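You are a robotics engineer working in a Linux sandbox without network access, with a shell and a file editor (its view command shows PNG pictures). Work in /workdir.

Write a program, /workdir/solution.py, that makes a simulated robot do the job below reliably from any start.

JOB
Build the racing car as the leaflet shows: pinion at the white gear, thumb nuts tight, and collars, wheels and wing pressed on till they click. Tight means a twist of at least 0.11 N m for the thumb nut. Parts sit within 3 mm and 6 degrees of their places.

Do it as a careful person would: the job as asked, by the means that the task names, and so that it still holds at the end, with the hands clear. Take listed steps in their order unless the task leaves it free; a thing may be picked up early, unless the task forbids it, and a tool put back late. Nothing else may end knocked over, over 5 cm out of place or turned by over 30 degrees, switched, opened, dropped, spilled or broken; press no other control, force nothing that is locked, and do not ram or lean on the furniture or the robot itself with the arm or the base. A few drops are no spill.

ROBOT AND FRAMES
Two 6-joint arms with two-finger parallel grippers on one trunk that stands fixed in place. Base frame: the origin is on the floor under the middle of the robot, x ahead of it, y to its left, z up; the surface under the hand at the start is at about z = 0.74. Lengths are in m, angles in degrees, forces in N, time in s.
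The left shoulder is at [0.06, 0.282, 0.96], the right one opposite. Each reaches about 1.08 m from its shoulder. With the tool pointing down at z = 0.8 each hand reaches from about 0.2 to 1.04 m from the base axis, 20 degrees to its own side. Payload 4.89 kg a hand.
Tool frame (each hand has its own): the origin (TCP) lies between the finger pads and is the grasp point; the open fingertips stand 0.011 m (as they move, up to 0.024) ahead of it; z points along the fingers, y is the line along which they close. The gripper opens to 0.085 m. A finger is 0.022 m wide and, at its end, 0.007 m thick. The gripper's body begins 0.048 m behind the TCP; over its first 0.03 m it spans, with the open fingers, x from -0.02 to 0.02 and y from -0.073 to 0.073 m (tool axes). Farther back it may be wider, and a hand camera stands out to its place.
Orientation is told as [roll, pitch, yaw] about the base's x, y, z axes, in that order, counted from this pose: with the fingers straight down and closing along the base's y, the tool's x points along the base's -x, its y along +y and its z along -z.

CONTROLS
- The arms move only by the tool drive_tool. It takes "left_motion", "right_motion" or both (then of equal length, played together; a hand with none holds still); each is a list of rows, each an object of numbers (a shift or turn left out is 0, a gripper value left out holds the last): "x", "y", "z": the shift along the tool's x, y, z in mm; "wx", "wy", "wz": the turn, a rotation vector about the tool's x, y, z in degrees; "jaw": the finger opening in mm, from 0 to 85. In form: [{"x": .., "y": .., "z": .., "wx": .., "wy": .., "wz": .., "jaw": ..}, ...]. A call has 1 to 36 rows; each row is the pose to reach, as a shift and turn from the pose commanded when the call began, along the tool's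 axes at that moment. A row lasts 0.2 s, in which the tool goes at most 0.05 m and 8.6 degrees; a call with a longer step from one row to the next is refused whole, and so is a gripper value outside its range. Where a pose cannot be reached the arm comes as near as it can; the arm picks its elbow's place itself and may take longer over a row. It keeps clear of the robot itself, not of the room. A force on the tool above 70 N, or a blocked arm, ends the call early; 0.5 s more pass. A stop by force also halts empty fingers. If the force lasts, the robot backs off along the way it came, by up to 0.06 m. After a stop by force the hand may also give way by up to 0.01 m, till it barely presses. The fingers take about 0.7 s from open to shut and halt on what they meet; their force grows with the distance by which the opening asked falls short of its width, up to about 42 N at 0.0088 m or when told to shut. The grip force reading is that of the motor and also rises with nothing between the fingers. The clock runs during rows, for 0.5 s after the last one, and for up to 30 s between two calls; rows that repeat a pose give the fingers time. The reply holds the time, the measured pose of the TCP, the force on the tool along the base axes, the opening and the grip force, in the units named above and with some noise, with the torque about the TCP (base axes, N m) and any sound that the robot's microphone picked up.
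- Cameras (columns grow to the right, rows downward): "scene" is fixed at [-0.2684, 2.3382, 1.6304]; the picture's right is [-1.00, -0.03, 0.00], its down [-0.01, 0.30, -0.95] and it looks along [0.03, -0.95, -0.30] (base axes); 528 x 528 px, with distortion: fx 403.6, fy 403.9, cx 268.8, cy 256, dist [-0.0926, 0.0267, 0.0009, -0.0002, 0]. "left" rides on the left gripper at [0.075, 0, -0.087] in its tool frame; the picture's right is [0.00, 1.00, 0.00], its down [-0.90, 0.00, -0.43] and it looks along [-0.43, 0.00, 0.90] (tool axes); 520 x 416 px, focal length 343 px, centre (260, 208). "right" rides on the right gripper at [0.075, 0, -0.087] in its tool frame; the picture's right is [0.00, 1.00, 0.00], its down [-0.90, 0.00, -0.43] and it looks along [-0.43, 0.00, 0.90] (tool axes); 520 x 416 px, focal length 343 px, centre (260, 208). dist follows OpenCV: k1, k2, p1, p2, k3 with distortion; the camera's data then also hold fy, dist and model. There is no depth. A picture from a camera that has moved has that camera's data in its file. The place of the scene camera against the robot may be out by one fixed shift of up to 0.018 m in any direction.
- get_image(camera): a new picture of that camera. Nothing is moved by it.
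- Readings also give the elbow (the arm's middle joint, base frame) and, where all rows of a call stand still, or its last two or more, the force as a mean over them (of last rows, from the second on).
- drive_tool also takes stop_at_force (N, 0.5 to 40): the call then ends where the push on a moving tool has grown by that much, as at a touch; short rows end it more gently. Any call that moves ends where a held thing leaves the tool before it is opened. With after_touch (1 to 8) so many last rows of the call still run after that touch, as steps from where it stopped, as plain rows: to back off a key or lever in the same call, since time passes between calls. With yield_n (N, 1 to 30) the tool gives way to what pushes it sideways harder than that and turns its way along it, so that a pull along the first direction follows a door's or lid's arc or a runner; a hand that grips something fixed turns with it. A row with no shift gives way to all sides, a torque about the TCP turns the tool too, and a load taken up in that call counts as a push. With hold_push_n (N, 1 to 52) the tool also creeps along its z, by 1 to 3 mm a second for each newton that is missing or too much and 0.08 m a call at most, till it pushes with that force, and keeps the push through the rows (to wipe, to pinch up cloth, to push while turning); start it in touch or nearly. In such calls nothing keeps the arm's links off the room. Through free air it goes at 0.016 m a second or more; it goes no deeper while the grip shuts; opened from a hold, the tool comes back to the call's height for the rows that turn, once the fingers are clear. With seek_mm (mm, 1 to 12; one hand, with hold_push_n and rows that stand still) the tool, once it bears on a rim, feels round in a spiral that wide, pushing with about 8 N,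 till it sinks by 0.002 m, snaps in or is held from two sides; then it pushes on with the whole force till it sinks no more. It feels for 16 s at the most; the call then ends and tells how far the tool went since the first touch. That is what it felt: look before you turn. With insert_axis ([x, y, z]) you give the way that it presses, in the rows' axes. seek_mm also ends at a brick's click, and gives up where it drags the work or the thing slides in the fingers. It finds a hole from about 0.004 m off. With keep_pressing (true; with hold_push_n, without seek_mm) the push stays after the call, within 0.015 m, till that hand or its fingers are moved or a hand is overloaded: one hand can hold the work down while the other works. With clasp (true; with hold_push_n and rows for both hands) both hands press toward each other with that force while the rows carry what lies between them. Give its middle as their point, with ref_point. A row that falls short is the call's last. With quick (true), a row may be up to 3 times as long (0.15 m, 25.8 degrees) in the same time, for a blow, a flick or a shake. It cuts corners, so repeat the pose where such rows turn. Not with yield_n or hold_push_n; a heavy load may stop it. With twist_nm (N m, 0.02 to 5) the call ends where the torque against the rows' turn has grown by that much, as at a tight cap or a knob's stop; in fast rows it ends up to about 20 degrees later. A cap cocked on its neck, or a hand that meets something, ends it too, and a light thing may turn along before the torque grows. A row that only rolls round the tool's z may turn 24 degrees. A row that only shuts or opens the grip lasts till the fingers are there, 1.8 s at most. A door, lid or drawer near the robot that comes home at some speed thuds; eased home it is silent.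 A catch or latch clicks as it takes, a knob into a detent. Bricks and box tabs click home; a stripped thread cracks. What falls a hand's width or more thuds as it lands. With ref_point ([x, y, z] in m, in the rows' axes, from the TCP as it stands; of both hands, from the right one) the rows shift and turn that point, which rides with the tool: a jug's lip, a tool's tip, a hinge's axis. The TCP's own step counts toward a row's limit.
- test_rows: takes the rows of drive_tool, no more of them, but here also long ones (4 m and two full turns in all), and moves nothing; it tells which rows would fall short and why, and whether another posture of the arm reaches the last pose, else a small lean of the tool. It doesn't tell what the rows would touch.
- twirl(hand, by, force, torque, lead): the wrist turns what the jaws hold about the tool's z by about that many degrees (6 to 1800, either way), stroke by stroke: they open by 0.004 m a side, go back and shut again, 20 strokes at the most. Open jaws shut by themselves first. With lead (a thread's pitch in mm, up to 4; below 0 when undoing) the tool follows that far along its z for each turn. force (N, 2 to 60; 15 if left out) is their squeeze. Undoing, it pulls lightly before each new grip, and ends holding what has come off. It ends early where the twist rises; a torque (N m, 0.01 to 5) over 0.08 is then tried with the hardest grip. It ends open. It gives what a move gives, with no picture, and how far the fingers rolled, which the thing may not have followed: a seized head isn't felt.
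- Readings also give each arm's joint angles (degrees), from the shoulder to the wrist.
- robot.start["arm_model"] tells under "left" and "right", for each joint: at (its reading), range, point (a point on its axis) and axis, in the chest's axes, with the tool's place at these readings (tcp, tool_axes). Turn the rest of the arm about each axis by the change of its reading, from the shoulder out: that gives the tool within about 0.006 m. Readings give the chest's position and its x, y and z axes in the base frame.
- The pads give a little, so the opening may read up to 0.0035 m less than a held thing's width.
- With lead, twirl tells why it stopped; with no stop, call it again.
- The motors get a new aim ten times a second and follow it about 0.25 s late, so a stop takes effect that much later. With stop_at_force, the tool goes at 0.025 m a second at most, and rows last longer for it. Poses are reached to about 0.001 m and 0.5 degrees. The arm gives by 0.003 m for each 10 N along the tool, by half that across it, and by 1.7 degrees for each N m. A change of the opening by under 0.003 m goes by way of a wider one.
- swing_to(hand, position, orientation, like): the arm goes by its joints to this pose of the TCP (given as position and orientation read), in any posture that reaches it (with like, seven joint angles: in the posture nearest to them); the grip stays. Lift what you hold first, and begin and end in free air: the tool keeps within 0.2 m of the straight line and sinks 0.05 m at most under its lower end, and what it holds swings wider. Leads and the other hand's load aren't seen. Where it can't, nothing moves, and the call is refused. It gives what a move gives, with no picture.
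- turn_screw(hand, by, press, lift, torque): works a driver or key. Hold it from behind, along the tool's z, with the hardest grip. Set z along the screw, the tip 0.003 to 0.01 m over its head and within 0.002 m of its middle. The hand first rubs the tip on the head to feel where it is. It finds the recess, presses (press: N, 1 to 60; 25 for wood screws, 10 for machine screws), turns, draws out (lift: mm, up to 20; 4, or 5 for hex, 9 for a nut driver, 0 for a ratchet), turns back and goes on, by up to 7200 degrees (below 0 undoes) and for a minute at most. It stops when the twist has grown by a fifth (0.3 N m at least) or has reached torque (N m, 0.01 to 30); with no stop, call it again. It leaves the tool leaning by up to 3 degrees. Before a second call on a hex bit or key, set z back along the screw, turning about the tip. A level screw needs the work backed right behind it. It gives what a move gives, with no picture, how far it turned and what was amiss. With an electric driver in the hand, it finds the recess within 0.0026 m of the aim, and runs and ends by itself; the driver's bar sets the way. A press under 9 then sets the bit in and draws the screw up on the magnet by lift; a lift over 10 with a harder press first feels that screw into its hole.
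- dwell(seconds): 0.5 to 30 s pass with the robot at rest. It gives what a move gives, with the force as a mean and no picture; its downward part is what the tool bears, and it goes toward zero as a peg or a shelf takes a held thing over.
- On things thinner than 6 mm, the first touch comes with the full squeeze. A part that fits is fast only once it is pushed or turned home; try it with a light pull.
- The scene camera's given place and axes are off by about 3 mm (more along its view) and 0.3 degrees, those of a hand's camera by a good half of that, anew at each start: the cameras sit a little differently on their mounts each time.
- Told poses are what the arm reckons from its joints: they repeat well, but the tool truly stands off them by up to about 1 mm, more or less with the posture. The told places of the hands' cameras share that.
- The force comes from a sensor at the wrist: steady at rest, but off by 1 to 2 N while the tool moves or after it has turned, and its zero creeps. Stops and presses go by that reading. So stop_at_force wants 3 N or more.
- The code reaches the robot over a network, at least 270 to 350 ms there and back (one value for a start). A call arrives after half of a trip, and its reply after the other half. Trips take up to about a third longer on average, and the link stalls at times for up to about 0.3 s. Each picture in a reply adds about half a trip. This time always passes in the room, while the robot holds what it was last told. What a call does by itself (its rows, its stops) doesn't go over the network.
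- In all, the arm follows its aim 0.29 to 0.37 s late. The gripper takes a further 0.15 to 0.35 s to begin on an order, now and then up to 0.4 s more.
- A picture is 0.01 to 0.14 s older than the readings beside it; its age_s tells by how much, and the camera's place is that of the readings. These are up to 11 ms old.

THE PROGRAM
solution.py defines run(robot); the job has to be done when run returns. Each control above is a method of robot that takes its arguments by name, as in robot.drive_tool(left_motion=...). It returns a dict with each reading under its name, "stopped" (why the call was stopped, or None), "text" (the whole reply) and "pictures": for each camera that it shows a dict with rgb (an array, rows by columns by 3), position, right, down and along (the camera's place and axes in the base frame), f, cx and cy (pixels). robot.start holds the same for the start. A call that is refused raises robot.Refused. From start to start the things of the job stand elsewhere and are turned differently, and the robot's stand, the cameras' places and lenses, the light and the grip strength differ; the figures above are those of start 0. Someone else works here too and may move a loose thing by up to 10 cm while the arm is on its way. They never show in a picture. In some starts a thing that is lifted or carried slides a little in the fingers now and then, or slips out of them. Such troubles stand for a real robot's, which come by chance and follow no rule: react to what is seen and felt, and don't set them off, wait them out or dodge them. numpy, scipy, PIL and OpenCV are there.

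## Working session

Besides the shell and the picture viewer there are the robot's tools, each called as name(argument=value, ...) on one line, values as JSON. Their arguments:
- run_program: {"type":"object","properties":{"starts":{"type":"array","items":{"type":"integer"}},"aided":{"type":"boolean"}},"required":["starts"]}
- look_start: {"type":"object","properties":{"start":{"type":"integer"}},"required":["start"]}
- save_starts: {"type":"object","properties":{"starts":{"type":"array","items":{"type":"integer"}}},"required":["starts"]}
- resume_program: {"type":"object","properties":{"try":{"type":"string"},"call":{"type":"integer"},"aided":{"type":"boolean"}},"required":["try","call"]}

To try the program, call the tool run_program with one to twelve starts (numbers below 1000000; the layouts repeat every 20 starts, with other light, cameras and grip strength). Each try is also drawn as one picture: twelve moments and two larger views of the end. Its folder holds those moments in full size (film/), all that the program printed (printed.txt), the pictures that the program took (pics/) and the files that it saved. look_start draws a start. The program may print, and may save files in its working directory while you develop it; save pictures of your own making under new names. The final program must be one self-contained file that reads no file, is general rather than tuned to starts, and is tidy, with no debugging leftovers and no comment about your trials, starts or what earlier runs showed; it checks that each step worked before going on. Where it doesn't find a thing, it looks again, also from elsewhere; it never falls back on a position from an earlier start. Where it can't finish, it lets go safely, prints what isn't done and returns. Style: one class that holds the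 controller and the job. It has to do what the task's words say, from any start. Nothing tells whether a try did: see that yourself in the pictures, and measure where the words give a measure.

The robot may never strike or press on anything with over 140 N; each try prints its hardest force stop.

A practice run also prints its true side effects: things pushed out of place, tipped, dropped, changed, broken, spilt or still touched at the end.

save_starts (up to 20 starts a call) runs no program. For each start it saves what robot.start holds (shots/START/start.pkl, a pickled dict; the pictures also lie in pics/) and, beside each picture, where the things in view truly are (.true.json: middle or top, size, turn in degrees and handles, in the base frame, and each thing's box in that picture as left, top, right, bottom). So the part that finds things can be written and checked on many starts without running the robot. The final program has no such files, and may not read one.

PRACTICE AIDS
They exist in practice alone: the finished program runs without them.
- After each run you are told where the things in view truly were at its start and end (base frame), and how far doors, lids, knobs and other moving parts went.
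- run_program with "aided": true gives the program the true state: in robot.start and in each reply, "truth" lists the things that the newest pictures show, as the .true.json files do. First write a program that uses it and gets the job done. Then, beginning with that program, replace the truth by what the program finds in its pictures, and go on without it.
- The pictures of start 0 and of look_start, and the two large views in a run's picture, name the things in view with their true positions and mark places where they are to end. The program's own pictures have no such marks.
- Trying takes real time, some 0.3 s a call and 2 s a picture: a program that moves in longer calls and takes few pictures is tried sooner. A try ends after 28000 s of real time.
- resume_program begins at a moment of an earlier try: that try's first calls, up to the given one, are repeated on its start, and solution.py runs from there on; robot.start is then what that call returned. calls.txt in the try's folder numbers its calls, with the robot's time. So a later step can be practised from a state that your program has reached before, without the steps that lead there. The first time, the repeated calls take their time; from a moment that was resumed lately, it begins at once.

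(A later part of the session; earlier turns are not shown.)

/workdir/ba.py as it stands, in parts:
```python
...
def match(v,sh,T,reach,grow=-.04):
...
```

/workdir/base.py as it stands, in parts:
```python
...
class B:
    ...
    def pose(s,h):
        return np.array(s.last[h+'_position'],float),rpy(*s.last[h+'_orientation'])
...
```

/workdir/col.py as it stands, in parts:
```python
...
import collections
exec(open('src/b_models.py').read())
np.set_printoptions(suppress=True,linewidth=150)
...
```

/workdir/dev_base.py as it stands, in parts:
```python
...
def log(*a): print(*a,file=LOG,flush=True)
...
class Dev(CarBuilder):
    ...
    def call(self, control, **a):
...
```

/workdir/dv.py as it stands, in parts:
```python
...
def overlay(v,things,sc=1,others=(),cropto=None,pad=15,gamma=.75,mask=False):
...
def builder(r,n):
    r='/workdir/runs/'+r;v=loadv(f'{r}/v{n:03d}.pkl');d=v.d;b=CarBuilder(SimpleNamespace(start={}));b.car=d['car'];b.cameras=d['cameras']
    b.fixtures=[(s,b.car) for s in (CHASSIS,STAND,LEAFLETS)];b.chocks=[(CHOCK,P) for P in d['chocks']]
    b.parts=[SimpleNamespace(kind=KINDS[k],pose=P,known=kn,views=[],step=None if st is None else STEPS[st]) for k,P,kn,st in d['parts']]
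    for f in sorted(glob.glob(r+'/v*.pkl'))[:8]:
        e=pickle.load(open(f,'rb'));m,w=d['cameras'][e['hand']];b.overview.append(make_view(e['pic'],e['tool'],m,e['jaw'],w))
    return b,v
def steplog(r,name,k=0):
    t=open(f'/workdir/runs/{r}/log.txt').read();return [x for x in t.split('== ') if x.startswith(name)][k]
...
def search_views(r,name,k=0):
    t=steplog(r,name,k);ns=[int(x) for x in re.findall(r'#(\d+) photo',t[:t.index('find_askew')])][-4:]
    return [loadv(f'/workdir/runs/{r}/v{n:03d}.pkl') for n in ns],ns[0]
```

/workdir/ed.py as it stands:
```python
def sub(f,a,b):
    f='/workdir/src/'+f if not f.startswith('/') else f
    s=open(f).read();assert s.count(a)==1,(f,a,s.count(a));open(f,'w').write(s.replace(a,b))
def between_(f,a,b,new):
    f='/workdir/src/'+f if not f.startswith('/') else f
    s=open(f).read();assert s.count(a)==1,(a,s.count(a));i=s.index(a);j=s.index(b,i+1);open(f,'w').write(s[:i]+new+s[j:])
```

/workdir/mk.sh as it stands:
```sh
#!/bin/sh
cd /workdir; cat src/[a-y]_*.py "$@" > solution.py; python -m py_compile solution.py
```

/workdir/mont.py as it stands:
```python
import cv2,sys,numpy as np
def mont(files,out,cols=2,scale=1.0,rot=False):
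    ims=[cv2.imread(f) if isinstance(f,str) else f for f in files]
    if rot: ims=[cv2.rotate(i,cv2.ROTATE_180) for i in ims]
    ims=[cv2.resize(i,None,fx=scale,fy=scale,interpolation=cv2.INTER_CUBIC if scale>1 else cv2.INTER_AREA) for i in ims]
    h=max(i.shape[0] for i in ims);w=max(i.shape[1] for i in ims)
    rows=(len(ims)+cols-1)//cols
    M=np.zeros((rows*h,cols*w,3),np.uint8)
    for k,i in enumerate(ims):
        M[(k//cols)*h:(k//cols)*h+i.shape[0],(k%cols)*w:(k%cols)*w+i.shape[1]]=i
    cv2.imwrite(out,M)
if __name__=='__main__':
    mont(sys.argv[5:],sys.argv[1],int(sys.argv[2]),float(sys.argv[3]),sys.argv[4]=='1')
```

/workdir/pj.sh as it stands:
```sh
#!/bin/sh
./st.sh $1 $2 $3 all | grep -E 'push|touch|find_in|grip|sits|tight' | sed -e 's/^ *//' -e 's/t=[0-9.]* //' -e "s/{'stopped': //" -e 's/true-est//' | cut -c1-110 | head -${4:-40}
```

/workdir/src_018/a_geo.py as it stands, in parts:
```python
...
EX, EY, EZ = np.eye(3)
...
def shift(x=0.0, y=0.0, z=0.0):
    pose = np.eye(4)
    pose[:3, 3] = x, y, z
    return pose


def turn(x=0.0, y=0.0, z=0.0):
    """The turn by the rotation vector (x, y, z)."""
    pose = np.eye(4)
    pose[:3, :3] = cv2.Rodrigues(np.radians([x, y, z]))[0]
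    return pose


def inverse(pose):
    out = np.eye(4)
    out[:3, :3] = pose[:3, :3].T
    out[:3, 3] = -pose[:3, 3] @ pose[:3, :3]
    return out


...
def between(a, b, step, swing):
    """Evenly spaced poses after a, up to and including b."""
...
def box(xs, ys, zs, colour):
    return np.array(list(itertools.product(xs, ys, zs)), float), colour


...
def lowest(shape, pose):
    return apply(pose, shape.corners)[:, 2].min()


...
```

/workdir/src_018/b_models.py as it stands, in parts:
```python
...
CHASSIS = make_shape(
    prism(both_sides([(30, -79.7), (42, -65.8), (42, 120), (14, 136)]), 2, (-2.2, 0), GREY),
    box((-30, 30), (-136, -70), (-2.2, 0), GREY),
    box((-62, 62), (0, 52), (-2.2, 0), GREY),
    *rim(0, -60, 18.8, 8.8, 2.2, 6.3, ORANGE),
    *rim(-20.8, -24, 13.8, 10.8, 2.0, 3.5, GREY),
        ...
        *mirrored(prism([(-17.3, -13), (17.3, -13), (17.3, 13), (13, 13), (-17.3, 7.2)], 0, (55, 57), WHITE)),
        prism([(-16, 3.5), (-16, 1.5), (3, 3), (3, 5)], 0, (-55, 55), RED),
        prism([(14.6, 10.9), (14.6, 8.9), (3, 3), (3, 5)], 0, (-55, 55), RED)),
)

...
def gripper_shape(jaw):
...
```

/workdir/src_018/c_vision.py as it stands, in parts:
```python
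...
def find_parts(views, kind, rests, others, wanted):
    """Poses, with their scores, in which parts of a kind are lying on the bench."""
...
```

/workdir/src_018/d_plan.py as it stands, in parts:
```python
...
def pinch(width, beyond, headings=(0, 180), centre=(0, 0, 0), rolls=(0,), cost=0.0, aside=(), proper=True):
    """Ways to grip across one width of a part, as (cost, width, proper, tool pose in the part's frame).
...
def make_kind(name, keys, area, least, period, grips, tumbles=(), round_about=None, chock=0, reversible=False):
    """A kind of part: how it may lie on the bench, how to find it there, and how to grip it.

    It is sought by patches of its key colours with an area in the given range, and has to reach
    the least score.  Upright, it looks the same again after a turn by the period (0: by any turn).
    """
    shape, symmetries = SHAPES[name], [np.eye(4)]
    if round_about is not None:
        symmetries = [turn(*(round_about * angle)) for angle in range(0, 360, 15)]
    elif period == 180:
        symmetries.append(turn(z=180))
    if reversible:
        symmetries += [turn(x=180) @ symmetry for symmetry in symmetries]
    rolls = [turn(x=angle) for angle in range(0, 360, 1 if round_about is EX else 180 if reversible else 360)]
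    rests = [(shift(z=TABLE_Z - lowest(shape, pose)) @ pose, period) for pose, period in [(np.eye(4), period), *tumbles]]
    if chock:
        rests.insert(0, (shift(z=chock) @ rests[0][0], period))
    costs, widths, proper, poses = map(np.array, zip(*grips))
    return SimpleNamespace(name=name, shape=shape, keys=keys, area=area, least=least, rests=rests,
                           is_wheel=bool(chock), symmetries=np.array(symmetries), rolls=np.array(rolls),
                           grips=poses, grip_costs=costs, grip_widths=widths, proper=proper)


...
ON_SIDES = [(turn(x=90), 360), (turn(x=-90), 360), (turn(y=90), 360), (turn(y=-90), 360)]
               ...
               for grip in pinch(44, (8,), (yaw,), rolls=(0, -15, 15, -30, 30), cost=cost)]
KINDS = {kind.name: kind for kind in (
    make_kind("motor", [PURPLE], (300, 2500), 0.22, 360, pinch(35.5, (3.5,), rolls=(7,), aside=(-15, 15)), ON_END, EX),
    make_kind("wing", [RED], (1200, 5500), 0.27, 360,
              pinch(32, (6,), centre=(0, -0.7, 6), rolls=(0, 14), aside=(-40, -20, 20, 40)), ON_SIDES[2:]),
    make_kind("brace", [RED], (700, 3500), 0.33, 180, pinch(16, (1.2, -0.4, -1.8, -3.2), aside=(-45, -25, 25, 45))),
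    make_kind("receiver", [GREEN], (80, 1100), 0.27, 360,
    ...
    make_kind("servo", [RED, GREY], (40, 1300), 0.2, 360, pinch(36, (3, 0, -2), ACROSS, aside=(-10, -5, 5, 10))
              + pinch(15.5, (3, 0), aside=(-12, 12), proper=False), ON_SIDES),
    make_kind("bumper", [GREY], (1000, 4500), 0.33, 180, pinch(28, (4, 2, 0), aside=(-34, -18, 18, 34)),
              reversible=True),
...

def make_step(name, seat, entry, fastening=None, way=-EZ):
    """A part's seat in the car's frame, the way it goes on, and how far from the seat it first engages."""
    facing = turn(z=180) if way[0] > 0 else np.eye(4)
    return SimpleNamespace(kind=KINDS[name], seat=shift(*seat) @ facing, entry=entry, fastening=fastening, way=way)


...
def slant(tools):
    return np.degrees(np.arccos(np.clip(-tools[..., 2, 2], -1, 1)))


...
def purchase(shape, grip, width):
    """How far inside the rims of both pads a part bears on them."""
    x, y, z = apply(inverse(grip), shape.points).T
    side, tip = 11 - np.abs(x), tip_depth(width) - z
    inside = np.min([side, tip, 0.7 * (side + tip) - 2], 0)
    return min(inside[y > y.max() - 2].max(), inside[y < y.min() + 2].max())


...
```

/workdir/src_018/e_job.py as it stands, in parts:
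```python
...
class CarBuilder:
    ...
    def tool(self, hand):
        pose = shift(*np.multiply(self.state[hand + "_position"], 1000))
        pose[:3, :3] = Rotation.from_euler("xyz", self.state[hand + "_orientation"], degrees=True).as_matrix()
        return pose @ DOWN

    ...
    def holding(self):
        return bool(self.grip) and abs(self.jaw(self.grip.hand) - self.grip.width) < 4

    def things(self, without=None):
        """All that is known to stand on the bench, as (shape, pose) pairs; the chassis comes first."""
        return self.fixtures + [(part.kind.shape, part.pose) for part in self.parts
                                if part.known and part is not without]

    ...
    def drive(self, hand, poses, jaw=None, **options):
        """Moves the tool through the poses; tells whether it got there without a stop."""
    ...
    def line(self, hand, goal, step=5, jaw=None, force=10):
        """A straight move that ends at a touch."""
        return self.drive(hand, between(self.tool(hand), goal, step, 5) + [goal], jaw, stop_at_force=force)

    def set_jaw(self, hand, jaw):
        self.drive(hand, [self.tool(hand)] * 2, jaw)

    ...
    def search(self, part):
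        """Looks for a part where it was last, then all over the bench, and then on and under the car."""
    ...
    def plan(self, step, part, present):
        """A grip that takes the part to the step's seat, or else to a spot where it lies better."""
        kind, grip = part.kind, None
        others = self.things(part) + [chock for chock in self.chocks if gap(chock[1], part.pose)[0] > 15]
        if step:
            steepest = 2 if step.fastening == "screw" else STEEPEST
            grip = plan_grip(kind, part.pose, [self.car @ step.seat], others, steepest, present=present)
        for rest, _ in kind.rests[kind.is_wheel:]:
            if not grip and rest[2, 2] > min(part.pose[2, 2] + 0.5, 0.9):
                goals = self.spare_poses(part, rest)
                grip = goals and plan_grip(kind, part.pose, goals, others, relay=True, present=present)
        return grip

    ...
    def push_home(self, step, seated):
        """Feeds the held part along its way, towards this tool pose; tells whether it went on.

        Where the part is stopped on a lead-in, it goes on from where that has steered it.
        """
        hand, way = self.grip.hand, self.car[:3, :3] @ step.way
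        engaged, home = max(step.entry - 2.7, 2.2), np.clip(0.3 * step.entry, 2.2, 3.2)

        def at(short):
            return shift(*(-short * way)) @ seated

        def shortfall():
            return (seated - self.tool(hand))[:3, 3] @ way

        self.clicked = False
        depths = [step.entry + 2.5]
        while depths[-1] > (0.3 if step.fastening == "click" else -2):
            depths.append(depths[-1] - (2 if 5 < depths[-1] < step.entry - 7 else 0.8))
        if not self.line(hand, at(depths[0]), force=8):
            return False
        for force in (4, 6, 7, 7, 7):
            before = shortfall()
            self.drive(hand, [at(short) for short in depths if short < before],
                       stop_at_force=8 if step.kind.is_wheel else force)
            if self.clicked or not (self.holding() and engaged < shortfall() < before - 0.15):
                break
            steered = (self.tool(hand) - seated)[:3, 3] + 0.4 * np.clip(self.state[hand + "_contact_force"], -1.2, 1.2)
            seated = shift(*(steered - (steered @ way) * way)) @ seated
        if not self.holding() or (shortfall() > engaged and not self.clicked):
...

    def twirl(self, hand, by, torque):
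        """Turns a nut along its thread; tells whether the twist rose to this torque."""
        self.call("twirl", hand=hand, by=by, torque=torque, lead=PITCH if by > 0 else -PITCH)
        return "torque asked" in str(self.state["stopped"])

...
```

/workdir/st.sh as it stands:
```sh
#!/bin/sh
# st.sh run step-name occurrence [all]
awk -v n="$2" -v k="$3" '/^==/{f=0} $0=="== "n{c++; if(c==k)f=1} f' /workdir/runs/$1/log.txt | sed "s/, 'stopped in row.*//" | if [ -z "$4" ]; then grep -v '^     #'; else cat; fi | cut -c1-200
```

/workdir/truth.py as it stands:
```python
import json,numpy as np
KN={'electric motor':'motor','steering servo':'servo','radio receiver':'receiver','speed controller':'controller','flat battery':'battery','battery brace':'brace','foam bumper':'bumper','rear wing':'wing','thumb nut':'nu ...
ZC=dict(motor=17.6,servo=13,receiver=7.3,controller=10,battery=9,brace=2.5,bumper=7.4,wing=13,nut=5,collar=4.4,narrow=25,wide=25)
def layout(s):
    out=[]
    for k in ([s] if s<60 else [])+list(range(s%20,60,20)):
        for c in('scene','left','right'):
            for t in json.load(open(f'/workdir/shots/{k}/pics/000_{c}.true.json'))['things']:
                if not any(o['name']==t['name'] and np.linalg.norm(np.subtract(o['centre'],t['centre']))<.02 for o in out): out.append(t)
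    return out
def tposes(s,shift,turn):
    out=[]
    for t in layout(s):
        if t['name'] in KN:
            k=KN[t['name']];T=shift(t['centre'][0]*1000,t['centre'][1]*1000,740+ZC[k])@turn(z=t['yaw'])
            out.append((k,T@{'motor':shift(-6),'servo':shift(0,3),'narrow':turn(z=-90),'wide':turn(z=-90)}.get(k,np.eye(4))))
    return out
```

```bash
cd /workdir; ./pj.sh 018_start154 bumper 1 20; for k in 1 2; do ./pj.sh 018_start154 collar $k 22; done; ./st.sh 018_start151 collar 1 | head -5;  ./st.sh 018_start151 collar 2 | head -5;
```

```text
grip left cost 3.8 w 28 slant 0 relay False cam [-1.  0. -0.] [-0.   0.  19.9]
find_in_hand [-0.3  0.  -0.4] [ 0.  -0.5 -0.1] 0.65
push at [-0.9  0.1 -0.1]  [ 1.8 -1.6 12.9] yaw 90.0/-89.6 tilt 1
#198 drive l 35 [4] p=[  -0.7 -122.3   59.3] F=[-1.4 -0.1  2.5] w=28.1 'touch row 15'
#199 drive l 36 [10] p=[  -0.9 -124.2   41.1] F=[-5.   0.5  2.8] w=28.1 'touch row 23'
pushed False off [ 0.  -2.3 14.5]
find_in_hand [ 0.1 -0.  -0.2] [0. 0. 0.] 0.68
push at [-0.7  0.  -0.1]  [-0.1  0.2 -0.2] yaw 90.0/-89.7 tilt 0
#203 drive l 35 [4] p=[  -0.1 -122.3   39.9] F=[0.5 0.  0.3] w=28.1 'touch row 24'
#204 drive l 17 [10] p=[   0.2 -123.4   28.9] F=[-0.3  1.   3.5] w=28.4 'touch row 17'
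pushed True off [ 0.7 -1.4  2.5]
sits True [-0.8  0.8 -0.1 -0.1  1.1  0.2] 0.30  [ 1.6  0.2 -7.9] yaw 90.0/-89.8 tilt 4
grip right cost 3.3 w 14 slant 0 relay False cam [ 0.5 -0.9 -0. ] [ 0.   0.  21.9]
find_in_hand [ 0.2  0.  -0. ] [ 0.   0.2 -0. ] 0.27
push at [-0.6  0.1  0. ]  [-0.6 -0.5  9.1] yaw -126.0/-89.6 tilt 1
pushed False off [-0.1  0.1 -2.7]
find_in_hand [-0.  0. -0.] [ 0. -0. -0.] 0.27
push at [-0.2 -0.7 -0.1]  [-0.5  0.4 -0.2] yaw -125.0/-90.3 tilt 0
pushed False off [-0.3 -0.  -3.5]
find_in_hand [-0.  -0.1 -0. ] [-0.   0.1  0. ] 0.05
push at [ 0.4 -1.2 -0.1]  [0.3 0.1 0.7] yaw -124.0/-90.2 tilt 7
#237 drive r 24 [4] p=[  23.1 -123.1   57. ] F=[-0.7 -0.5  0.5] w=13.7 'touch row 15'
pushed False off [-0.  -0.5 -4.3]
find_in_hand [-0.   0.1 -0. ] [ 0.   0.1 -0. ] 0.05
push at [ 0.4 -0.4 -0.1]  [0.2 0.4 0.5] yaw -122.0/-89.9 tilt 7
#245 drive r 24 [4] p=[  22.2 -122.4   56.8] F=[ 0.5  0.2 -0.4] w=13.7 'touch row 15'
pushed False off [ 0.3 -0.1 -3.4]
find_in_hand [ 0.  0. -0.] [ 0.   0.1 -0. ] 0.06
push at [-0.8  1.4  0. ]  [ 0.1 -0.2  0.6] yaw -121.0/-90.1 tilt 6
#253 drive r 23 [4] p=[  21.8 -120.7   49.3] F=[-2.8  0.2 -0.1] w=13.7 'touch row 18'
pushed False off [-0.3 -0.7 -3.7]
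find_in_hand [ 0.3 -0.   0. ] [-0.   0.1  0. ] 0.15
push at [-0.6  1.6  0. ]  [-0.5  0.   0.4] yaw -121.0/-89.9 tilt 6
#261 drive r 24 [4] p=[  21.3 -120.6   42.9] F=[-1.1 -0.1  0.9] w=13.7 'touch row 24'
grip left cost 3.5 w 14 slant 0 relay False cam [-0.9 -0.5 -0. ] [ 0.   0.  21.9]
find_in_hand [-0.4 -0.  -0.1] [-0.   0.2  0. ] 0.42
push at [-0.1 -0.7  0. ]  [ 0.1  0.1 10.2] yaw -36.0/-90.0 tilt 1
pushed True off [ 0.1 -0.1  0.7]
sits True [ 0.1 -0.2 -0.  -0.  -0.3 -0.1] 0.53  [-1.3  0.2  0.5] yaw -36.0/-89.8 tilt 0
== collar
   refine True [  -0.9   -0.5   -0.     0.     0.  -154.9] 0.57 true-est [ 0.8  0.4 -0.2] yaw 163.0/-154.9 tilt 0
   grip right cost 3.5 w 14 slant 0 relay False cam [ 0.5 -0.9 -0. ] [ 0.   0.  21.9]
  !! pick-failed
   find_askew [(0.39, [505.0, -219.0, 745.0, 59.0, 40.0, 57.0]), (0.37, [505.0, -219.0, 744.0, 89.0, 3.0, 94.0])]
== collar
   refine True [  0.   -0.7   0.   -0.   -0.  110.2] 0.67 true-est [-0.3 -0.6 -0.2] yaw -67.0/110.2 tilt 0
   grip left cost 4.3 w 14 slant 0 relay False cam [-0.5 -0.9 -0. ] [ 0.   0.  21.9]
   find_in_hand [-0.1 -0.1 -0. ] [ 0.   0.2 -0. ] 0.33
   push at [-0.1  0.3  0.1] true-est [-0.7 -0.2 11.2] yaw -133.0/-89.7 tilt 1
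```

```bash
cd /workdir; for s in 151 140; do ./st.sh 018_start$s nut 1 all | grep twirl | tail -1 | cut -c1-60; done; cat > dev_torque.py <<'E'

class Tq(Dev):
    def yaw(self):
        tr=self.robot.get_image(camera='right')['truth'];T=self.tool('right')
        return min((t for t in tr if t['name']=='thumb nut'),key=lambda t:np.linalg.norm(np.array(t['centre'])*1000-T[:3,3]))['yaw']
    def mz(self,n=3):
        m=[self.state['right_moment'][2]]
        for _ in range(n-1): self.call('drive_tool',right_motion=[{}]);m.append(self.state['right_moment'][2])
        return m
    def build(self):
        h='right';y0=self.yaw();T=self.tool(h);rel=lambda:int((y0-self.yaw()+180)%360-180)
        print('zero',np.mean(self.mz(6)).round(3))
        self.set_jaw(h,0)
        for k in range(8):
            T=self.tool(h);self.drive(h,[T@turn(z=-a) for a in (5,10,15,20,20)])
            if rel()<-42: break
        self.set_jaw(h,26);self.set_jaw(h,0);out=[]
        for k in range(26):
            T=self.tool(h);self.drive(h,[T@turn(z=3)]);m=self.mz();out.append(f'{rel()}:{m[0]}/{np.mean(m):.2f}')
        print(' '.join(out))
        self.set_jaw(h,26);print('zero',np.mean(self.mz(6)).round(3));self.set_jaw(h,0)
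        T=self.tool(h);self.drive(h,[T@turn(z=a) for a in range(2,62,2)]);print('slow',rel())
        self.set_jaw(h,26);self.drive(h,between(self.tool(h),T,5,20));self.set_jaw(h,0)
        self.drive(h,[T@turn(z=a) for a in range(20,81,20)]);print('fast',rel())
        self.set_jaw(h,26);self.drive(h,between(self.tool(h),T,5,20))
        self.call('twirl',hand=h,by=400,torque=.3,force=60);print('twirl',rel(),self.state['stopped'])
def run(robot):
    try: Tq(robot).build()
    except Exception: print(traceback.format_exc()[-900:])
E
./mk.sh dev_base.py dev_torque.py; cat > t18.py <<'E'
from dv import *
t=steplog('018_start154','bumper');ns=[int(x) for x in re.findall(r'#(\d+) photo',t)][-2:]
ims=[]
for n in ns:
    b,v=builder('018_start154',n);ims.append(overlay(v,[(CHASSIS,b.car)],1))
cv2.imwrite('o.png',np.hstack(ims))
E
python t18.py; grep -h -E "snap" runs/018_start14[016]/log.txt | sed -e "s/, 'stopped in row.*'heard'/ /" | cut -c1-150 | head -8; ./st.sh 018_start154 bumper 1 all | tail -12 | cut -c1-130
```

```text
     #139 t=512.1 twirl r 0 [90, 0.14, 0.8] p=[55.7 25.9 51.
     #148 t=531.5 twirl r 0 [90, 0.14, 0.8] p=[55.9 26.7 51.
     #236 t=904.6 drive l 24 [4] p=[  22.7 -121.2   42.5] F=[-0.2 -0.6  2.2] w=13.4 {'heard': 'snap'}
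     #253 t=945.6 drive r 24 [4] p=[ -20.4 -121.5   42.1] F=[1.4 0.1 2.2] w=13.4 {'heard': 'snap'}
     #271 t=983.4 drive r 3 [12] p=[ 68.8 -90.1  29.8] F=[-1.8 -2.7  1.1] w=43.5 {'heard': 'snap'}
     #291 t=1029.2 drive r 3 [12] p=[-67.  -90.3  29.5] F=[-2.6  1.5  2.6] w=43.5 {'heard': 'snap'}
     #310 t=1075.0 drive r 4 [12] p=[ 63.7 104.9  30.9] F=[ 1.5 -5.5  3.4] w=43.5 {'heard': 'snap'}
     #329 t=1120.0 drive l 3 [12] p=[-62.9 105.5  30. ] F=[ 2.3  3.5 -0.4] w=43.5 {'heard': 'snap'}
     #345 t=1158.2 drive l 17 [4] p=[ -0.4 125.2  78.6] F=[ 2.7  0.1 -1.1] w=33.3 {'stopped': 'touch row 17', 'heard': 'snap', 'stopped in row 17 (lef
     #203 t=812.2 drive r 24 [4] p=[  21.1 -121.7   42.3] F=[-0.2  0.8  0.5] w=13.6 {'heard': 'snap'}
     #201 photo left
   find_in_hand [ 0.1 -0.  -0.2] [0. 0. 0.] 0.68
   push at [-0.7  0.  -0.1] true-est [-0.1  0.2 -0.2] yaw 90.0/-89.7 tilt 0
     #202 t=847.1 drive l 3 [8] p=[  -0.5 -121.6   66.9] F=[0.5 0.3 0.3] w=28.1 
     #203 t=852.8 drive l 35 [4] p=[  -0.1 -122.3   39.9] F=[0.5 0.  0.3] w=28.1 {'stopped': 'touch row 24'
     #204 t=857.1 drive l 17 [10] p=[   0.2 -123.4   28.9] F=[-0.3  1.   3.5] w=28.4 {'stopped': 'touch row 17'
   pushed True off [ 0.7 -1.4  2.5]
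     #205 t=858.7 drive l 2  p=[   0.4 -123.5   27. ] F=[0.5 0.2 0.3] w=33.1 
     #206 t=860.9 drive l 6 [10] p=[   0.  -123.7   52.1] F=[-0.1 -0.1 -0.8] w=33.1 
     #207 t=862.5 drive l 3  p=[   0.8 -124.1   92.6] F=[-0.2 -0.5 -0.5] w=33.1 
     #208 photo left
   sits True [-0.8  0.8 -0.1 -0.1  1.1  0.2] 0.30 true-est [ 1.6  0.2 -7.9] yaw 90.0/-89.8 tilt 4
```

View /workdir/o.png

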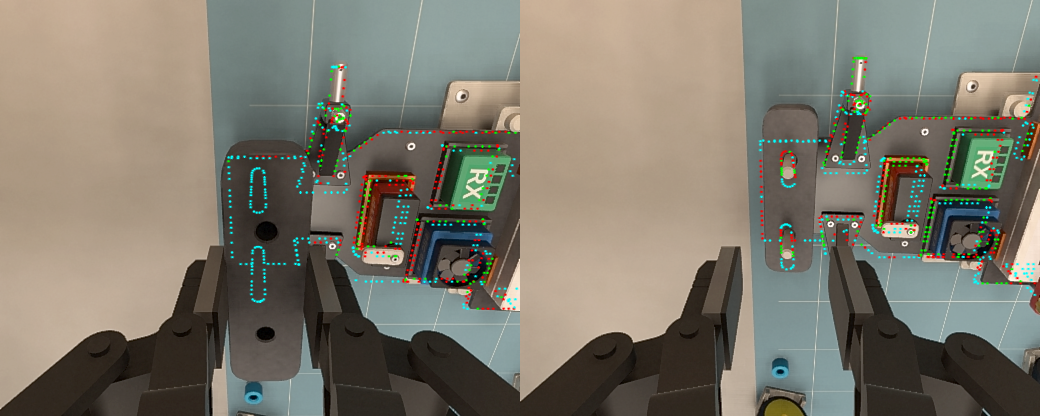

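resume_program(try="018_start151", call=139, aided=true)

```text
start 151: the program ran to its end; ended at 709 s after 141 calls; force stops 0; side effects: none; picture: runs/019_start151/film.png
truly, at the start (base frame, m): electric motor middle [0.716, 0.09, 0.758], turned -163.0 degrees; steering servo middle [0.732, 0.255, 0.755], turned -75.0 degrees; radio receiver middle [0.873, 0.272, 0.747], turned 28.0 degrees; speed controller middle [0.593, -0.153, 0.75], turned 8.0 degrees; flat battery middle [0.769, -0.138, 0.749], turned -110.0 degrees; battery brace middle [0.694, -0.386, 0.746], turned -24.0 degrees; foam bumper middle [0.607, 0.232, 0.748], turned -110.0 degrees; rear wing middle [0.8, 0.278, 0.753], turned 105.0 degrees; thumb nut middle [0.664, -0.298, 0.745], turned -25.0 degrees; post collar middle [0.668, 0.326, 0.744], turned -67.0 degrees; narrow foam wheel middle [0.624, 0.109, 0.765], turned 166.0 degrees; wide foam wheel middle [0.753, 0.169, 0.765], turned 179.0 degrees; thumb nut middle [0.849, -0.349, 0.745], turned -151.0 degrees; narrow foam wheel middle [0.576, -0.256, 0.765], turned -10.0 degrees; wide foam wheel middle [0.676, -0.192, 0.765], turned -4.0 degrees; chock middle [0.576, -0.256, 0.744], turned -100.0 degrees
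truly, at the end (base frame, m): electric motor middle [0.756, -0.045, 0.787], turned -91.0 degrees; steering servo middle [0.613, -0.038, 0.783], turned -91.0 degrees; radio receiver middle [0.652, -0.018, 0.775], turned -91.0 degrees; speed controller middle [0.652, -0.059, 0.778], turned -91.0 degrees; flat battery middle [0.702, -0.04, 0.777], turned 89.0 degrees; battery brace middle [0.703, -0.039, 0.792], turned 89.0 degrees; foam bumper middle [0.607, 0.232, 0.748], turned -110.0 degrees; rear wing middle [0.8, 0.278, 0.753], turned 105.0 degrees; thumb nut middle [0.701, -0.095, 0.797], turned -117.0 degrees; post collar middle [0.668, 0.326, 0.744], turned -67.0 degrees; narrow foam wheel middle [0.624, 0.109, 0.765], turned 166.0 degrees; wide foam wheel middle [0.753, 0.169, 0.765], turned 179.0 degrees; narrow foam wheel middle [0.576, -0.256, 0.765], turned -10.0 degrees; wide foam wheel middle [0.676, -0.192, 0.765], turned -4.0 degrees; racing car chassis middle [0.676, -0.039, 0.792], turned -91.0 degrees; chock middle [0.676, -0.192, 0.744], turned -94.0 degrees
zero -0.008
-59:0.12/0.11 -56:0.12/0.11 -53:0.12/0.11 -50:0.12/0.11 -47:0.11/0.10 -44:0.1/0.08 -43:0.11/0.10 -40:0.12/0.10 -37:0.12/0.10 -35:0.1/0.10 -32:0.11/0.10 -29:0.09/0.07 -27:0.12/0.09 -24:0.11/0.09 -22:0.14/0.09 -19:0.14/0.09 -17:0.11/0.09 -15:0.14/0.09 -12:0.13/0.10 -11:0.16/0.12 -9:0.17/0.12 -6:0.17/0.12 -5:0.17/0.12 -4:0.15/0.10 -4:0.13/0.09 -4:0.12/0.09
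zero 0.02
slow -2
fast -1
twirl 2 None
```

resume_program(try="018_start140", call=148, aided=true)

```text
start 140: the program ran to its end; ended at 705 s after 137 calls; force stops 0; side effects: none; picture: runs/020_start140/film.png
truly, at the start (base frame, m): electric motor middle [0.756, 0.263, 0.758], turned -116.0 degrees; steering servo middle [0.684, 0.335, 0.755], turned 44.0 degrees; radio receiver middle [0.795, 0.088, 0.747], turned 12.0 degrees; speed controller middle [0.502, -0.113, 0.75], turned 149.0 degrees; flat battery middle [0.79, -0.158, 0.749], turned 85.0 degrees; battery brace middle [0.829, -0.402, 0.746], turned 160.0 degrees; foam bumper middle [0.886, 0.304, 0.748], turned -54.0 degrees; rear wing middle [0.871, 0.166, 0.753], turned -91.0 degrees; thumb nut middle [0.719, -0.234, 0.745], turned 96.0 degrees; post collar middle [0.699, 0.216, 0.744], turned 159.0 degrees; narrow foam wheel middle [0.562, 0.131, 0.765], turned -151.0 degrees; wide foam wheel middle [0.803, 0.152, 0.765], turned -161.0 degrees; thumb nut middle [0.902, -0.321, 0.745], turned -119.0 degrees; post collar middle [0.668, -0.362, 0.744], turned -175.0 degrees; narrow foam wheel middle [0.561, -0.171, 0.765], turned -10.0 degrees; wide foam wheel middle [0.797, -0.251, 0.765], turned 10.0 degrees
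truly, at the end (base frame, m): electric motor middle [0.805, -0.045, 0.787], turned -90.0 degrees; steering servo middle [0.662, -0.04, 0.783], turned -90.0 degrees; radio receiver middle [0.701, -0.019, 0.775], turned -90.0 degrees; speed controller middle [0.701, -0.06, 0.778], turned 90.0 degrees; flat battery middle [0.752, -0.039, 0.777], turned -90.0 degrees; battery brace middle [0.752, -0.04, 0.793], turned -90.0 degrees; foam bumper middle [0.886, 0.304, 0.748], turned -54.0 degrees; rear wing middle [0.871, 0.166, 0.753], turned -91.0 degrees; thumb nut middle [0.752, -0.095, 0.797], turned 6.0 degrees; post collar middle [0.699, 0.216, 0.744], turned 159.0 degrees; narrow foam wheel middle [0.562, 0.131, 0.765], turned -151.0 degrees; wide foam wheel middle [0.803, 0.152, 0.765], turned -161.0 degrees; narrow foam wheel middle [0.561, -0.171, 0.765], turned -10.0 degrees; wide foam wheel middle [0.797, -0.251, 0.765], turned 10.0 degrees; racing car chassis middle [0.726, -0.04, 0.792], turned -90.0 degrees; racing car leaflet middle [0.999, -0.029, 0.873], turned -90.0 degrees
zero 0.005
-54:0.0/-0.01 -50:0.01/-0.00 -48:0.01/-0.00 -45:0.02/0.00 -42:0.01/-0.01 -39:0.03/-0.00 -36:0.01/0.00 -33:0.05/0.02 -30:0.06/0.03 -27:0.06/0.03 -24:0.09/0.04 -21:0.12/0.05 -18:0.12/0.06 -16:0.15/0.07 -13:0.1/0.05 -11:0.14/0.08 -8:0.16/0.10 -6:0.19/0.14 -4:0.2/0.13 -1:0.24/0.15 1:0.24/0.18 3:0.28/0.18 5:0.29/0.19 6:0.29/0.20 6:0.25/0.18 7:0.26/0.19
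zero 0.007
slow 11
fast 14
twirl 13 the twist at the wrist rose to the torque asked for
```

```bash
cd /workdir; cat > stops.py <<'E'
import re,glob,sys,numpy as np,collections
arr=lambda s:np.array(s.split(),float)
S=collections.defaultdict(list)
for pat in sys.argv[1:]:
  for f in sorted(glob.glob(f'runs/{pat}_*/log.txt')):
    seq=None
    for l in open(f):
        if l.startswith('=='): k=l.split()[1]
        if l.startswith('   push at'): seq=[]
        m=re.search(r'drive \w \d+ \[(\d+)\] p=\[(.*?)\]',l)
        if m and seq is not None: seq.append((m[1],arr(m[2]),'touch' in l,'snap' in l))
        m=re.match(r'   pushed (\w+) off \[(.*?)\]',l)
        if m:
            ax=0 if k in('narrow','wide') else 2;sg=np.sign(seq[-1][1][0]) if ax==0 else 1
            z0=seq[-1][1][ax]-arr(m[2])[ax]
            s=','.join(f'{sg*(p[ax]-z0):.1f}'+('s' if sn else '') for F,p,t,sn in seq if (t and sg*(p[ax]-z0)>(7.3 if k=='nut' else 1.6)))
            if s: S[k].append(s+('' if m[1]=='True' else 'X'))
            seq=None
for k in S: print(k,' | '.join(S[k]))
E
python stops.py 018; python stops.py 014 | grep -E '^(narrow|wide|collar|bumper|brace|battery|servo)'
```

```text
receiver 4.7,4.2,4.2X | 4.3 | 4.7 | 3.9 | 3.9 | 3.8
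battery 7.0 | 5.3 | 5.0
brace 15.6 | 14.0 | 2.8 | 2.0
nut 10.4,9.0 | 9.7 | 9.1 | 7.9
wide 10.5,10.4 | 11.1 | 11.7,11.4,11.2 | 11.2 | 11.5 | 10.4,10.1,10.0
narrow 10.0 | 10.0 | 10.8,10.3 | 10.9 | 9.3 | 12.2,12.0,11.7,11.3 | 9.7,9.3 | 10.9,10.7,10.0 | 10.4,10.4,10.1,10.0
servo 6.3
controller 3.9
motor 10.3 | 1.6
bumper 32.7,14.5X | 13.5,2.5 | 33.6 | 36.7
collar 14.9X | 14.7X | 7.2X | 2.9X | 19.7,10.0X | 16.4X | 12.7X
bumper 1.7 | 34.5,14.9X | 32.7 | 36.9X | 36.6X
narrow 10.4 | 10.8,10.4 | 9.8 | 9.9
wide 10.7 | 11.3
```

```bash
cd /workdir; cat > e1.py <<'E'
from ed import *
J='e_job.py';P='d_plan.py'
sub(J,'''        engaged, home = max(step.entry - 2.7, 2.2), np.clip(0.3 * step.entry, 2.2, 3.2)
''','''        home = step.entry - 2.7 if step.fastening == "screw" else np.clip(0.3 * step.entry, 2.2, 3.2)
''')
between_(J,'        for force in (4, 6, 7, 7, 7):','    def twirl','''        for force in [max(3, 0.6 * step.force)] + 7 * [step.force]:
            before = shortfall()
            self.drive(hand, [at(short) for short in depths if short < before], stop_at_force=force)
            if self.clicked or not (self.holding() and home < shortfall() < before - 0.1):
                break
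            steered = (self.tool(hand) - seated)[:3, 3] + 0.4 * np.clip(self.state[hand + "_contact_force"], -1.2, 1.2)
            seated = shift(*(steered - (steered @ way) * way)) @ seated
        if step.fastening != "click":
            return self.holding() and shortfall() < home
        for short in (-0.8, -1.6, -2.4, -3.4):
            if self.holding() and shortfall() < home and not self.clicked:
                self.line(hand, at(short), 0.8, force=12)
        return self.clicked

''')
between_(P,'def make_step','SNUG_NM','''def make_step(name, seat, entry, force=7, fastening=None, way=-EZ):
    """A part's seat in the car's frame, how far from there it first engages, and the push and way that put it on."""
    facing = turn(z=180) if way[0] > 0 else np.eye(4)
    return SimpleNamespace(kind=KINDS[name], seat=shift(*seat) @ facing, entry=entry, force=force,
                           fastening=fastening, way=way)


STEPS = [
    make_step("motor", (0, 80, 19.2), 10),
    make_step("controller", (20.3, -24, 10), 4),
    make_step("receiver", (-20.8, -24, 7.3), 4),
    make_step("servo", (0, -60, 13), 6.3),
    make_step("battery", (0, 26, 9), 5.2),
    make_step("brace", (0, 26, 20.5), 15),
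    *[make_step("nut", (55 * side, 26, 28), 10, fastening="screw") for side in (1, -1)],
    make_step("bumper", (0, -122, 7.4), 38, 3),
    *[make_step("collar", (22 * side, -122, 20), 22, 3, "click") for side in (1, -1)],
    *[make_step("narrow", (69.5 * side, -91, 15), 14, 12, "click", -side * EX) for side in (1, -1)],
    *[make_step("wide", (65 * side, 105, 15), 14, 12, "click", -side * EX) for side in (1, -1)],
    make_step("wing", (0, 129.1, 54.6), 10, 6, "click"),
]
''')
E
python e1.py; cat > t19.py <<'E'
from dv import *
vs,n=search_views('018_start154','wing')
cv2.imwrite('o.png',np.vstack([np.hstack([cv2.resize(v.rgb[100:320,130:390,::-1],None,fx=2,fy=2,interpolation=cv2.INTER_CUBIC) for v in vs[k:k+2]]) for k in (0,2)]))
E
python t19.py; cat > drops.py <<'E'
import re,glob,sys
for f in sorted(glob.glob('runs/01[2458]_*/log.txt')+glob.glob('runs/02*/log.txt')):
    L=open(f).read().split('\n');ev=None
    for i,l in enumerate(L):
        if l.startswith('=='): k=l.split()[1]
        if 'DROP' in l: ev='drop z='+re.search(r'p=\[(.*?)\]',L[i+1])[1].split()[2]
        if 'pick-failed' in l and not ev: ev='pf'
        if 'gone' in l: ev='moved'
        if l.startswith('   found') and ev:
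            if ev!='moved': print(f[14:17],k,ev,'tilt',l.split()[-1],end='; ')
            ev=None
E
python drops.py
```

```text
15/ nut drop z=74.3 tilt 0; 6/l controller drop z=-1.5 tilt 0; 123 receiver drop z=111.9 tilt 0; 128 controller drop z=142.9 tilt 0; 131 controller drop z=77.7 tilt 0; 123 controller drop z=77.4 tilt 0; 125 servo drop z=96. tilt 0; 128 motor drop z=101. tilt 33; 128 brace drop z=86.4 tilt 0; 142 nut pf tilt 0; 142 collar drop z=88.3 tilt 0; 146 controller drop z=30.3 tilt 0; 151 collar pf tilt 0; 154 wing drop z=119.1 tilt 170; 156 servo drop z=80.4 tilt 0; 156 narrow drop z=41.2 tilt 90; 
```

View /workdir/o.png

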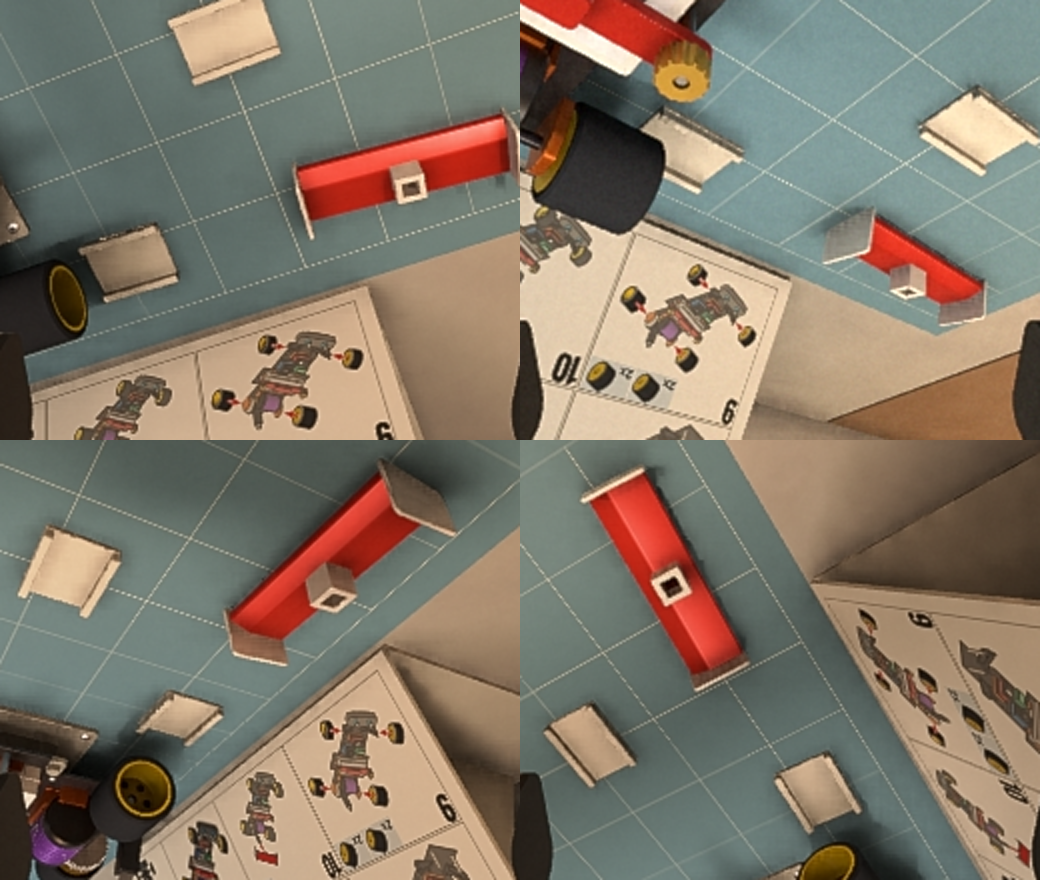

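```bash
cd /workdir; cat > e1.py <<'E'
from ed import *
J='e_job.py';P='d_plan.py'
sub(P,'''aside=(-40, -20, 20, 40)), ON_SIDES[2:]),''','''aside=(-40, -20, 20, 40)) + END_PLATE_GRIPS,
              ON_SIDES[::-1] + [(turn(x=169.2), 360)]),''')
sub(P,'''KINDS = {''','''END_PLATE_GRIPS = [grip for x in (-56, 56) for width, roll in ((34.6, 0), (26, 90))
                   for grip in pinch(width, (10, 6), centre=(x, 0, -2 * (roll == 0)), rolls=(roll,), cost=3, proper=False)]
KINDS = {''')
sub(P,'''proper=False), ON_SIDES),''','''proper=False),
              ON_SIDES + [(turn(x=180) @ turn(y=11.6), 360)]),''')
sub(J,'''        for rest, _ in kind.rests[kind.is_wheel:]:
            if not grip and rest[2, 2] > min(part.pose[2, 2] + 0.5, 0.9):
''','''        rests = np.array([rest for rest, _ in kind.rests[kind.is_wheel:]])
        for rest in rests[:max(np.argmax(rests[:, 2, :3] @ part.pose[2, :3]), 1)]:
            if not grip:
''')
sub(P,'''the least score.  Upright, it looks the same again after a turn by the period (0: by any turn).
''','''the least score.  Upright, it looks the same again after a turn by the period (0: by any turn).
    The tumbles are its other ways to lie, with their periods; each can be turned into an earlier one.
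''')
sub('b_models.py','''(3, 3), (3, 5)], 0, (-55, 55), RED)),
)''','''(3, 3), (3, 5)], 0, (-55, 55), RED),
        box((-6.6, 6.6), (-7, 6.2), (-12.8, 3), ANY)),
)''')
E
python e1.py; cat > t20.py <<'E'
from dv import *
vs,n=search_views('018_start154','wing');b,v=builder('018_start154',n)
part=b.parts[-1];t=time.process_time()
print([(round(s,2),P[:3,3].round(),P[2,:3].round(1)) for s,P in sorted(find_parts(vs,part.kind,part.kind.rests,b.things(),lambda p:True),key=first)[-3:]],time.process_time()-t)
rng=np.random.default_rng(0)
for name in sys.argv[1:]:
  i=[s.kind.name for s in STEPS].index(name)
  n=int(re.findall(r'#(\d+) photo',steplog('018_start154',name))[0]);b,v=builder('018_start154',n);part=b.parts[i];home=part.pose
  for k,(rest,_) in enumerate(part.kind.rests):
    out=[]
    for yaw in (10,100,200,300):
        part.pose=shift(*home[:2,3])@turn(z=yaw)@rest;seq=[];t=time.process_time()
        for _ in range(5):
            g=b.plan(STEPS[i],part,None)
            if not g: seq.append('X');break
            if not g.relay: seq.append('ok%d'%slant(b.car@STEPS[i].seat@inverse(g.in_hand)));break
            part.pose=g.goal;seq.append(str(np.argmax([r[2,:3]@g.goal[2,:3] for r,_ in part.kind.rests])))
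        out.append('>'.join(seq)+'(%.0fs)'%(time.process_time()-t))
    print(name,k,out)
E
python t20.py wing servo
```

```text
[(np.float64(0.36), array([738., 229., 750.]), array([ 0. ,  0.2, -1. ])), (np.float64(0.36), array([738., 231., 750.]), array([ 0. ,  0.2, -1. ])), (np.float64(0.44), array([739., 229., 750.]), array([ 0. ,  0.2, -1. ]))] 6.9171388910000005
wing 0 ['ok0(0s)', 'ok0(0s)', 'ok0(0s)', 'ok0(0s)']
wing 1 ['ok37(0s)', 'ok29(0s)', 'ok40(0s)', 'ok32(0s)']
wing 2 ['ok60(0s)', 'ok30(0s)', 'ok38(0s)', 'ok40(0s)']
wing 3 ['2>ok38(1s)', '1>ok32(0s)', '1>ok32(0s)', '2>ok30(1s)']
wing 4 ['2>ok38(0s)', '1>ok29(0s)', '1>ok37(0s)', '2>ok30(0s)']
wing 5 ['X(1s)', 'X(1s)', 'X(1s)', 'X(1s)']
servo 0 ['ok0(0s)', 'ok0(0s)', 'ok0(0s)', 'ok0(0s)']
servo 1 ['ok30(0s)', 'ok30(0s)', 'ok30(0s)', 'ok45(0s)']
servo 2 ['ok44(0s)', 'ok44(0s)', 'ok44(0s)', 'ok44(0s)']
servo 3 ['X(1s)', 'X(0s)', 'X(0s)', 'X(0s)']
servo 4 ['0>ok0(0s)', '0>ok0(0s)', '0>ok0(0s)', '0>ok0(0s)']
servo 5 ['1>0>ok0(1s)', '1>0>ok0(1s)', '1>0>ok0(1s)', '1>0>ok0(1s)']
```

```bash
cd /workdir; cat > t21.py <<'E'
from dv import *
for name,a,bb in (('wing',5,(1,2)),('servo',3,(0,1,2))):
    K=KINDS[name];A=shift(600,200)@K.rests[a][0]
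    for j in bb:
        B=shift(600,200,5)@K.rests[j][0]
        ok=np.flatnonzero((slant(A@K.grips)<62)&(slant(B@K.grips)<62))
        rows=[(K.grip_widths[g],slant(A@K.grips[g]),purchase(K.shape,K.grips[g],K.grip_widths[g]),*[lowest(gripper_shape(round(K.grip_widths[g])),P@K.grips[g])-740 for P in (A,B)]) for g in ok]
        rows=np.unique(np.round(rows,1),axis=0) if rows else []
        print(name,j,len(ok),[r.tolist() for r in rows if r[3]>1 and r[4]>1][-8:])
E
python t21.py
```

```text
wing 1 106 []
wing 2 106 []
servo 0 100 [[15.5, 60.0, -11.8, 20.4, 11.7], [15.5, 60.0, -11.8, 21.9, 14.3], [15.5, 60.0, -2.3, 9.9, 11.8], [15.5, 60.0, -1.4, 8.4, 11.7], [15.5, 60.0, -1.4, 9.9, 14.3], [15.5, 60.0, -1.3, 8.4, 9.2], [15.5, 60.0, -0.2, 8.4, 9.2], [15.5, 60.0, -0.2, 9.9, 11.8]]
servo 1 0 []
servo 2 0 []
```

```bash
cd /workdir; cat > e1.py <<'E'
from ed import *
J='e_job.py';P='d_plan.py'
sub(P,'''pinch(width, (10, 6), centre=(x, 0, -2 * (roll == 0)), rolls''','''pinch(width, (10, 6, 2, -1), centre=(x, 0, 0), rolls''')
sub(P,'''    """How far inside the rims of both pads a part bears on them."""''','''    """How far inside the rims of both pads a part bears on them; zero if something on it juts into their way."""''')
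sub(P,'''    return min(inside[y > y.max() - 2]''','''    juts = np.abs(y) > width / 2 + 3.5
    if (inside[juts] > -1.5).any():
        return 0.0
    y, inside = y[~juts], inside[~juts]
    return min(inside[y > y.max() - 2]''')
sub(P,'pinch(15.5, (3, 0), aside=(-12, 12), proper=False)','pinch(15.5, (3, 0, -3), aside=(-12, -6, 6, 12), proper=False)')
E
python e1.py; python t20.py wing servo receiver controller motor nut collar narrow wide | tail -n +2
```

```text
wing 0 ['ok0(0s)', 'ok0(0s)', 'ok0(0s)', 'ok0(0s)']
wing 1 ['ok37(0s)', 'ok29(0s)', 'ok40(0s)', 'ok32(0s)']
wing 2 ['ok60(0s)', 'ok30(0s)', 'ok38(0s)', 'ok40(0s)']
wing 3 ['2>ok38(1s)', '1>ok32(0s)', '1>ok32(0s)', '2>ok30(1s)']
wing 4 ['2>ok38(0s)', '1>ok29(0s)', '1>ok37(0s)', '2>ok30(0s)']
wing 5 ['2>ok30(0s)', '1>ok32(0s)', '1>ok29(0s)', '2>ok30(0s)']
servo 0 ['ok0(0s)', 'ok0(0s)', 'ok0(0s)', 'ok0(0s)']
servo 1 ['ok30(0s)', 'ok30(0s)', 'ok30(0s)', 'ok45(0s)']
servo 2 ['ok44(0s)', 'ok44(0s)', 'ok44(0s)', 'ok44(0s)']
servo 3 ['0>ok0(1s)', '0>ok0(0s)', '0>ok0(0s)', '0>ok0(0s)']
servo 4 ['0>ok0(0s)', '0>ok0(0s)', '0>ok0(0s)', '0>ok0(0s)']
servo 5 ['1>0>ok0(1s)', '1>0>ok0(1s)', '1>0>ok0(1s)', '1>0>ok0(1s)']
receiver 0 ['ok14(0s)', 'ok0(0s)', 'ok8(0s)', 'ok8(0s)']
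receiver 1 ['X(1s)', 'X(0s)', '0>ok0(0s)', 'X(0s)']
receiver 2 ['0>ok0(0s)', '0>ok0(0s)', 'X(0s)', 'X(0s)']
receiver 3 ['X(0s)', '0>ok0(0s)', '0>ok0(0s)', 'X(0s)']
receiver 4 ['0>ok0(0s)', 'X(1s)', 'X(1s)', '0>ok0(0s)']
receiver 5 ['2>0>ok0(1s)', '2>0>ok0(1s)', '1>0>ok0(1s)', '3>0>ok0(1s)']
controller 0 ['ok0(0s)', 'ok0(0s)', 'ok0(0s)', 'ok0(0s)']
controller 1 ['ok37(0s)', 'ok44(0s)', '0>ok0(2s)', 'ok37(0s)']
controller 2 ['ok44(0s)', '0>ok0(1s)', 'ok44(0s)', 'ok37(0s)']
controller 3 ['1>0>ok0(1s)', '1>0>ok0(1s)', '1>0>ok0(1s)', '1>ok29(1s)']
motor 0 ['ok6(0s)', 'ok6(0s)', 'ok6(0s)', 'ok6(0s)']
motor 1 ['0>ok6(2s)', '0>ok6(1s)', '0>ok6(1s)', '0>ok6(1s)']
nut 0 ['ok0(0s)', 'ok0(0s)', 'ok0(0s)', 'ok0(0s)']
nut 1 ['0>ok0(1s)', '0>ok0(0s)', '0>ok0(0s)', '0>ok0(0s)']
collar 0 ['ok0(0s)', 'ok0(0s)', 'ok0(0s)', 'ok0(0s)']
collar 1 ['ok37(0s)', 'ok45(0s)', 'ok37(0s)', 'ok37(0s)']
narrow 0 ['ok0(0s)', 'ok0(0s)', 'ok0(0s)', 'ok0(0s)']
narrow 1 ['ok0(0s)', 'ok0(0s)', 'ok0(0s)', 'ok0(0s)']
narrow 2 ['ok44(0s)', 'ok44(0s)', 'ok44(0s)', 'ok44(0s)']
wide 0 ['ok0(0s)', 'ok0(0s)', 'ok0(0s)', 'ok0(0s)']
wide 1 ['ok0(0s)', 'ok0(0s)', 'ok0(0s)', 'ok0(0s)']
wide 2 ['ok37(0s)', 'ok37(0s)', 'ok37(0s)', 'ok37(0s)']
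```

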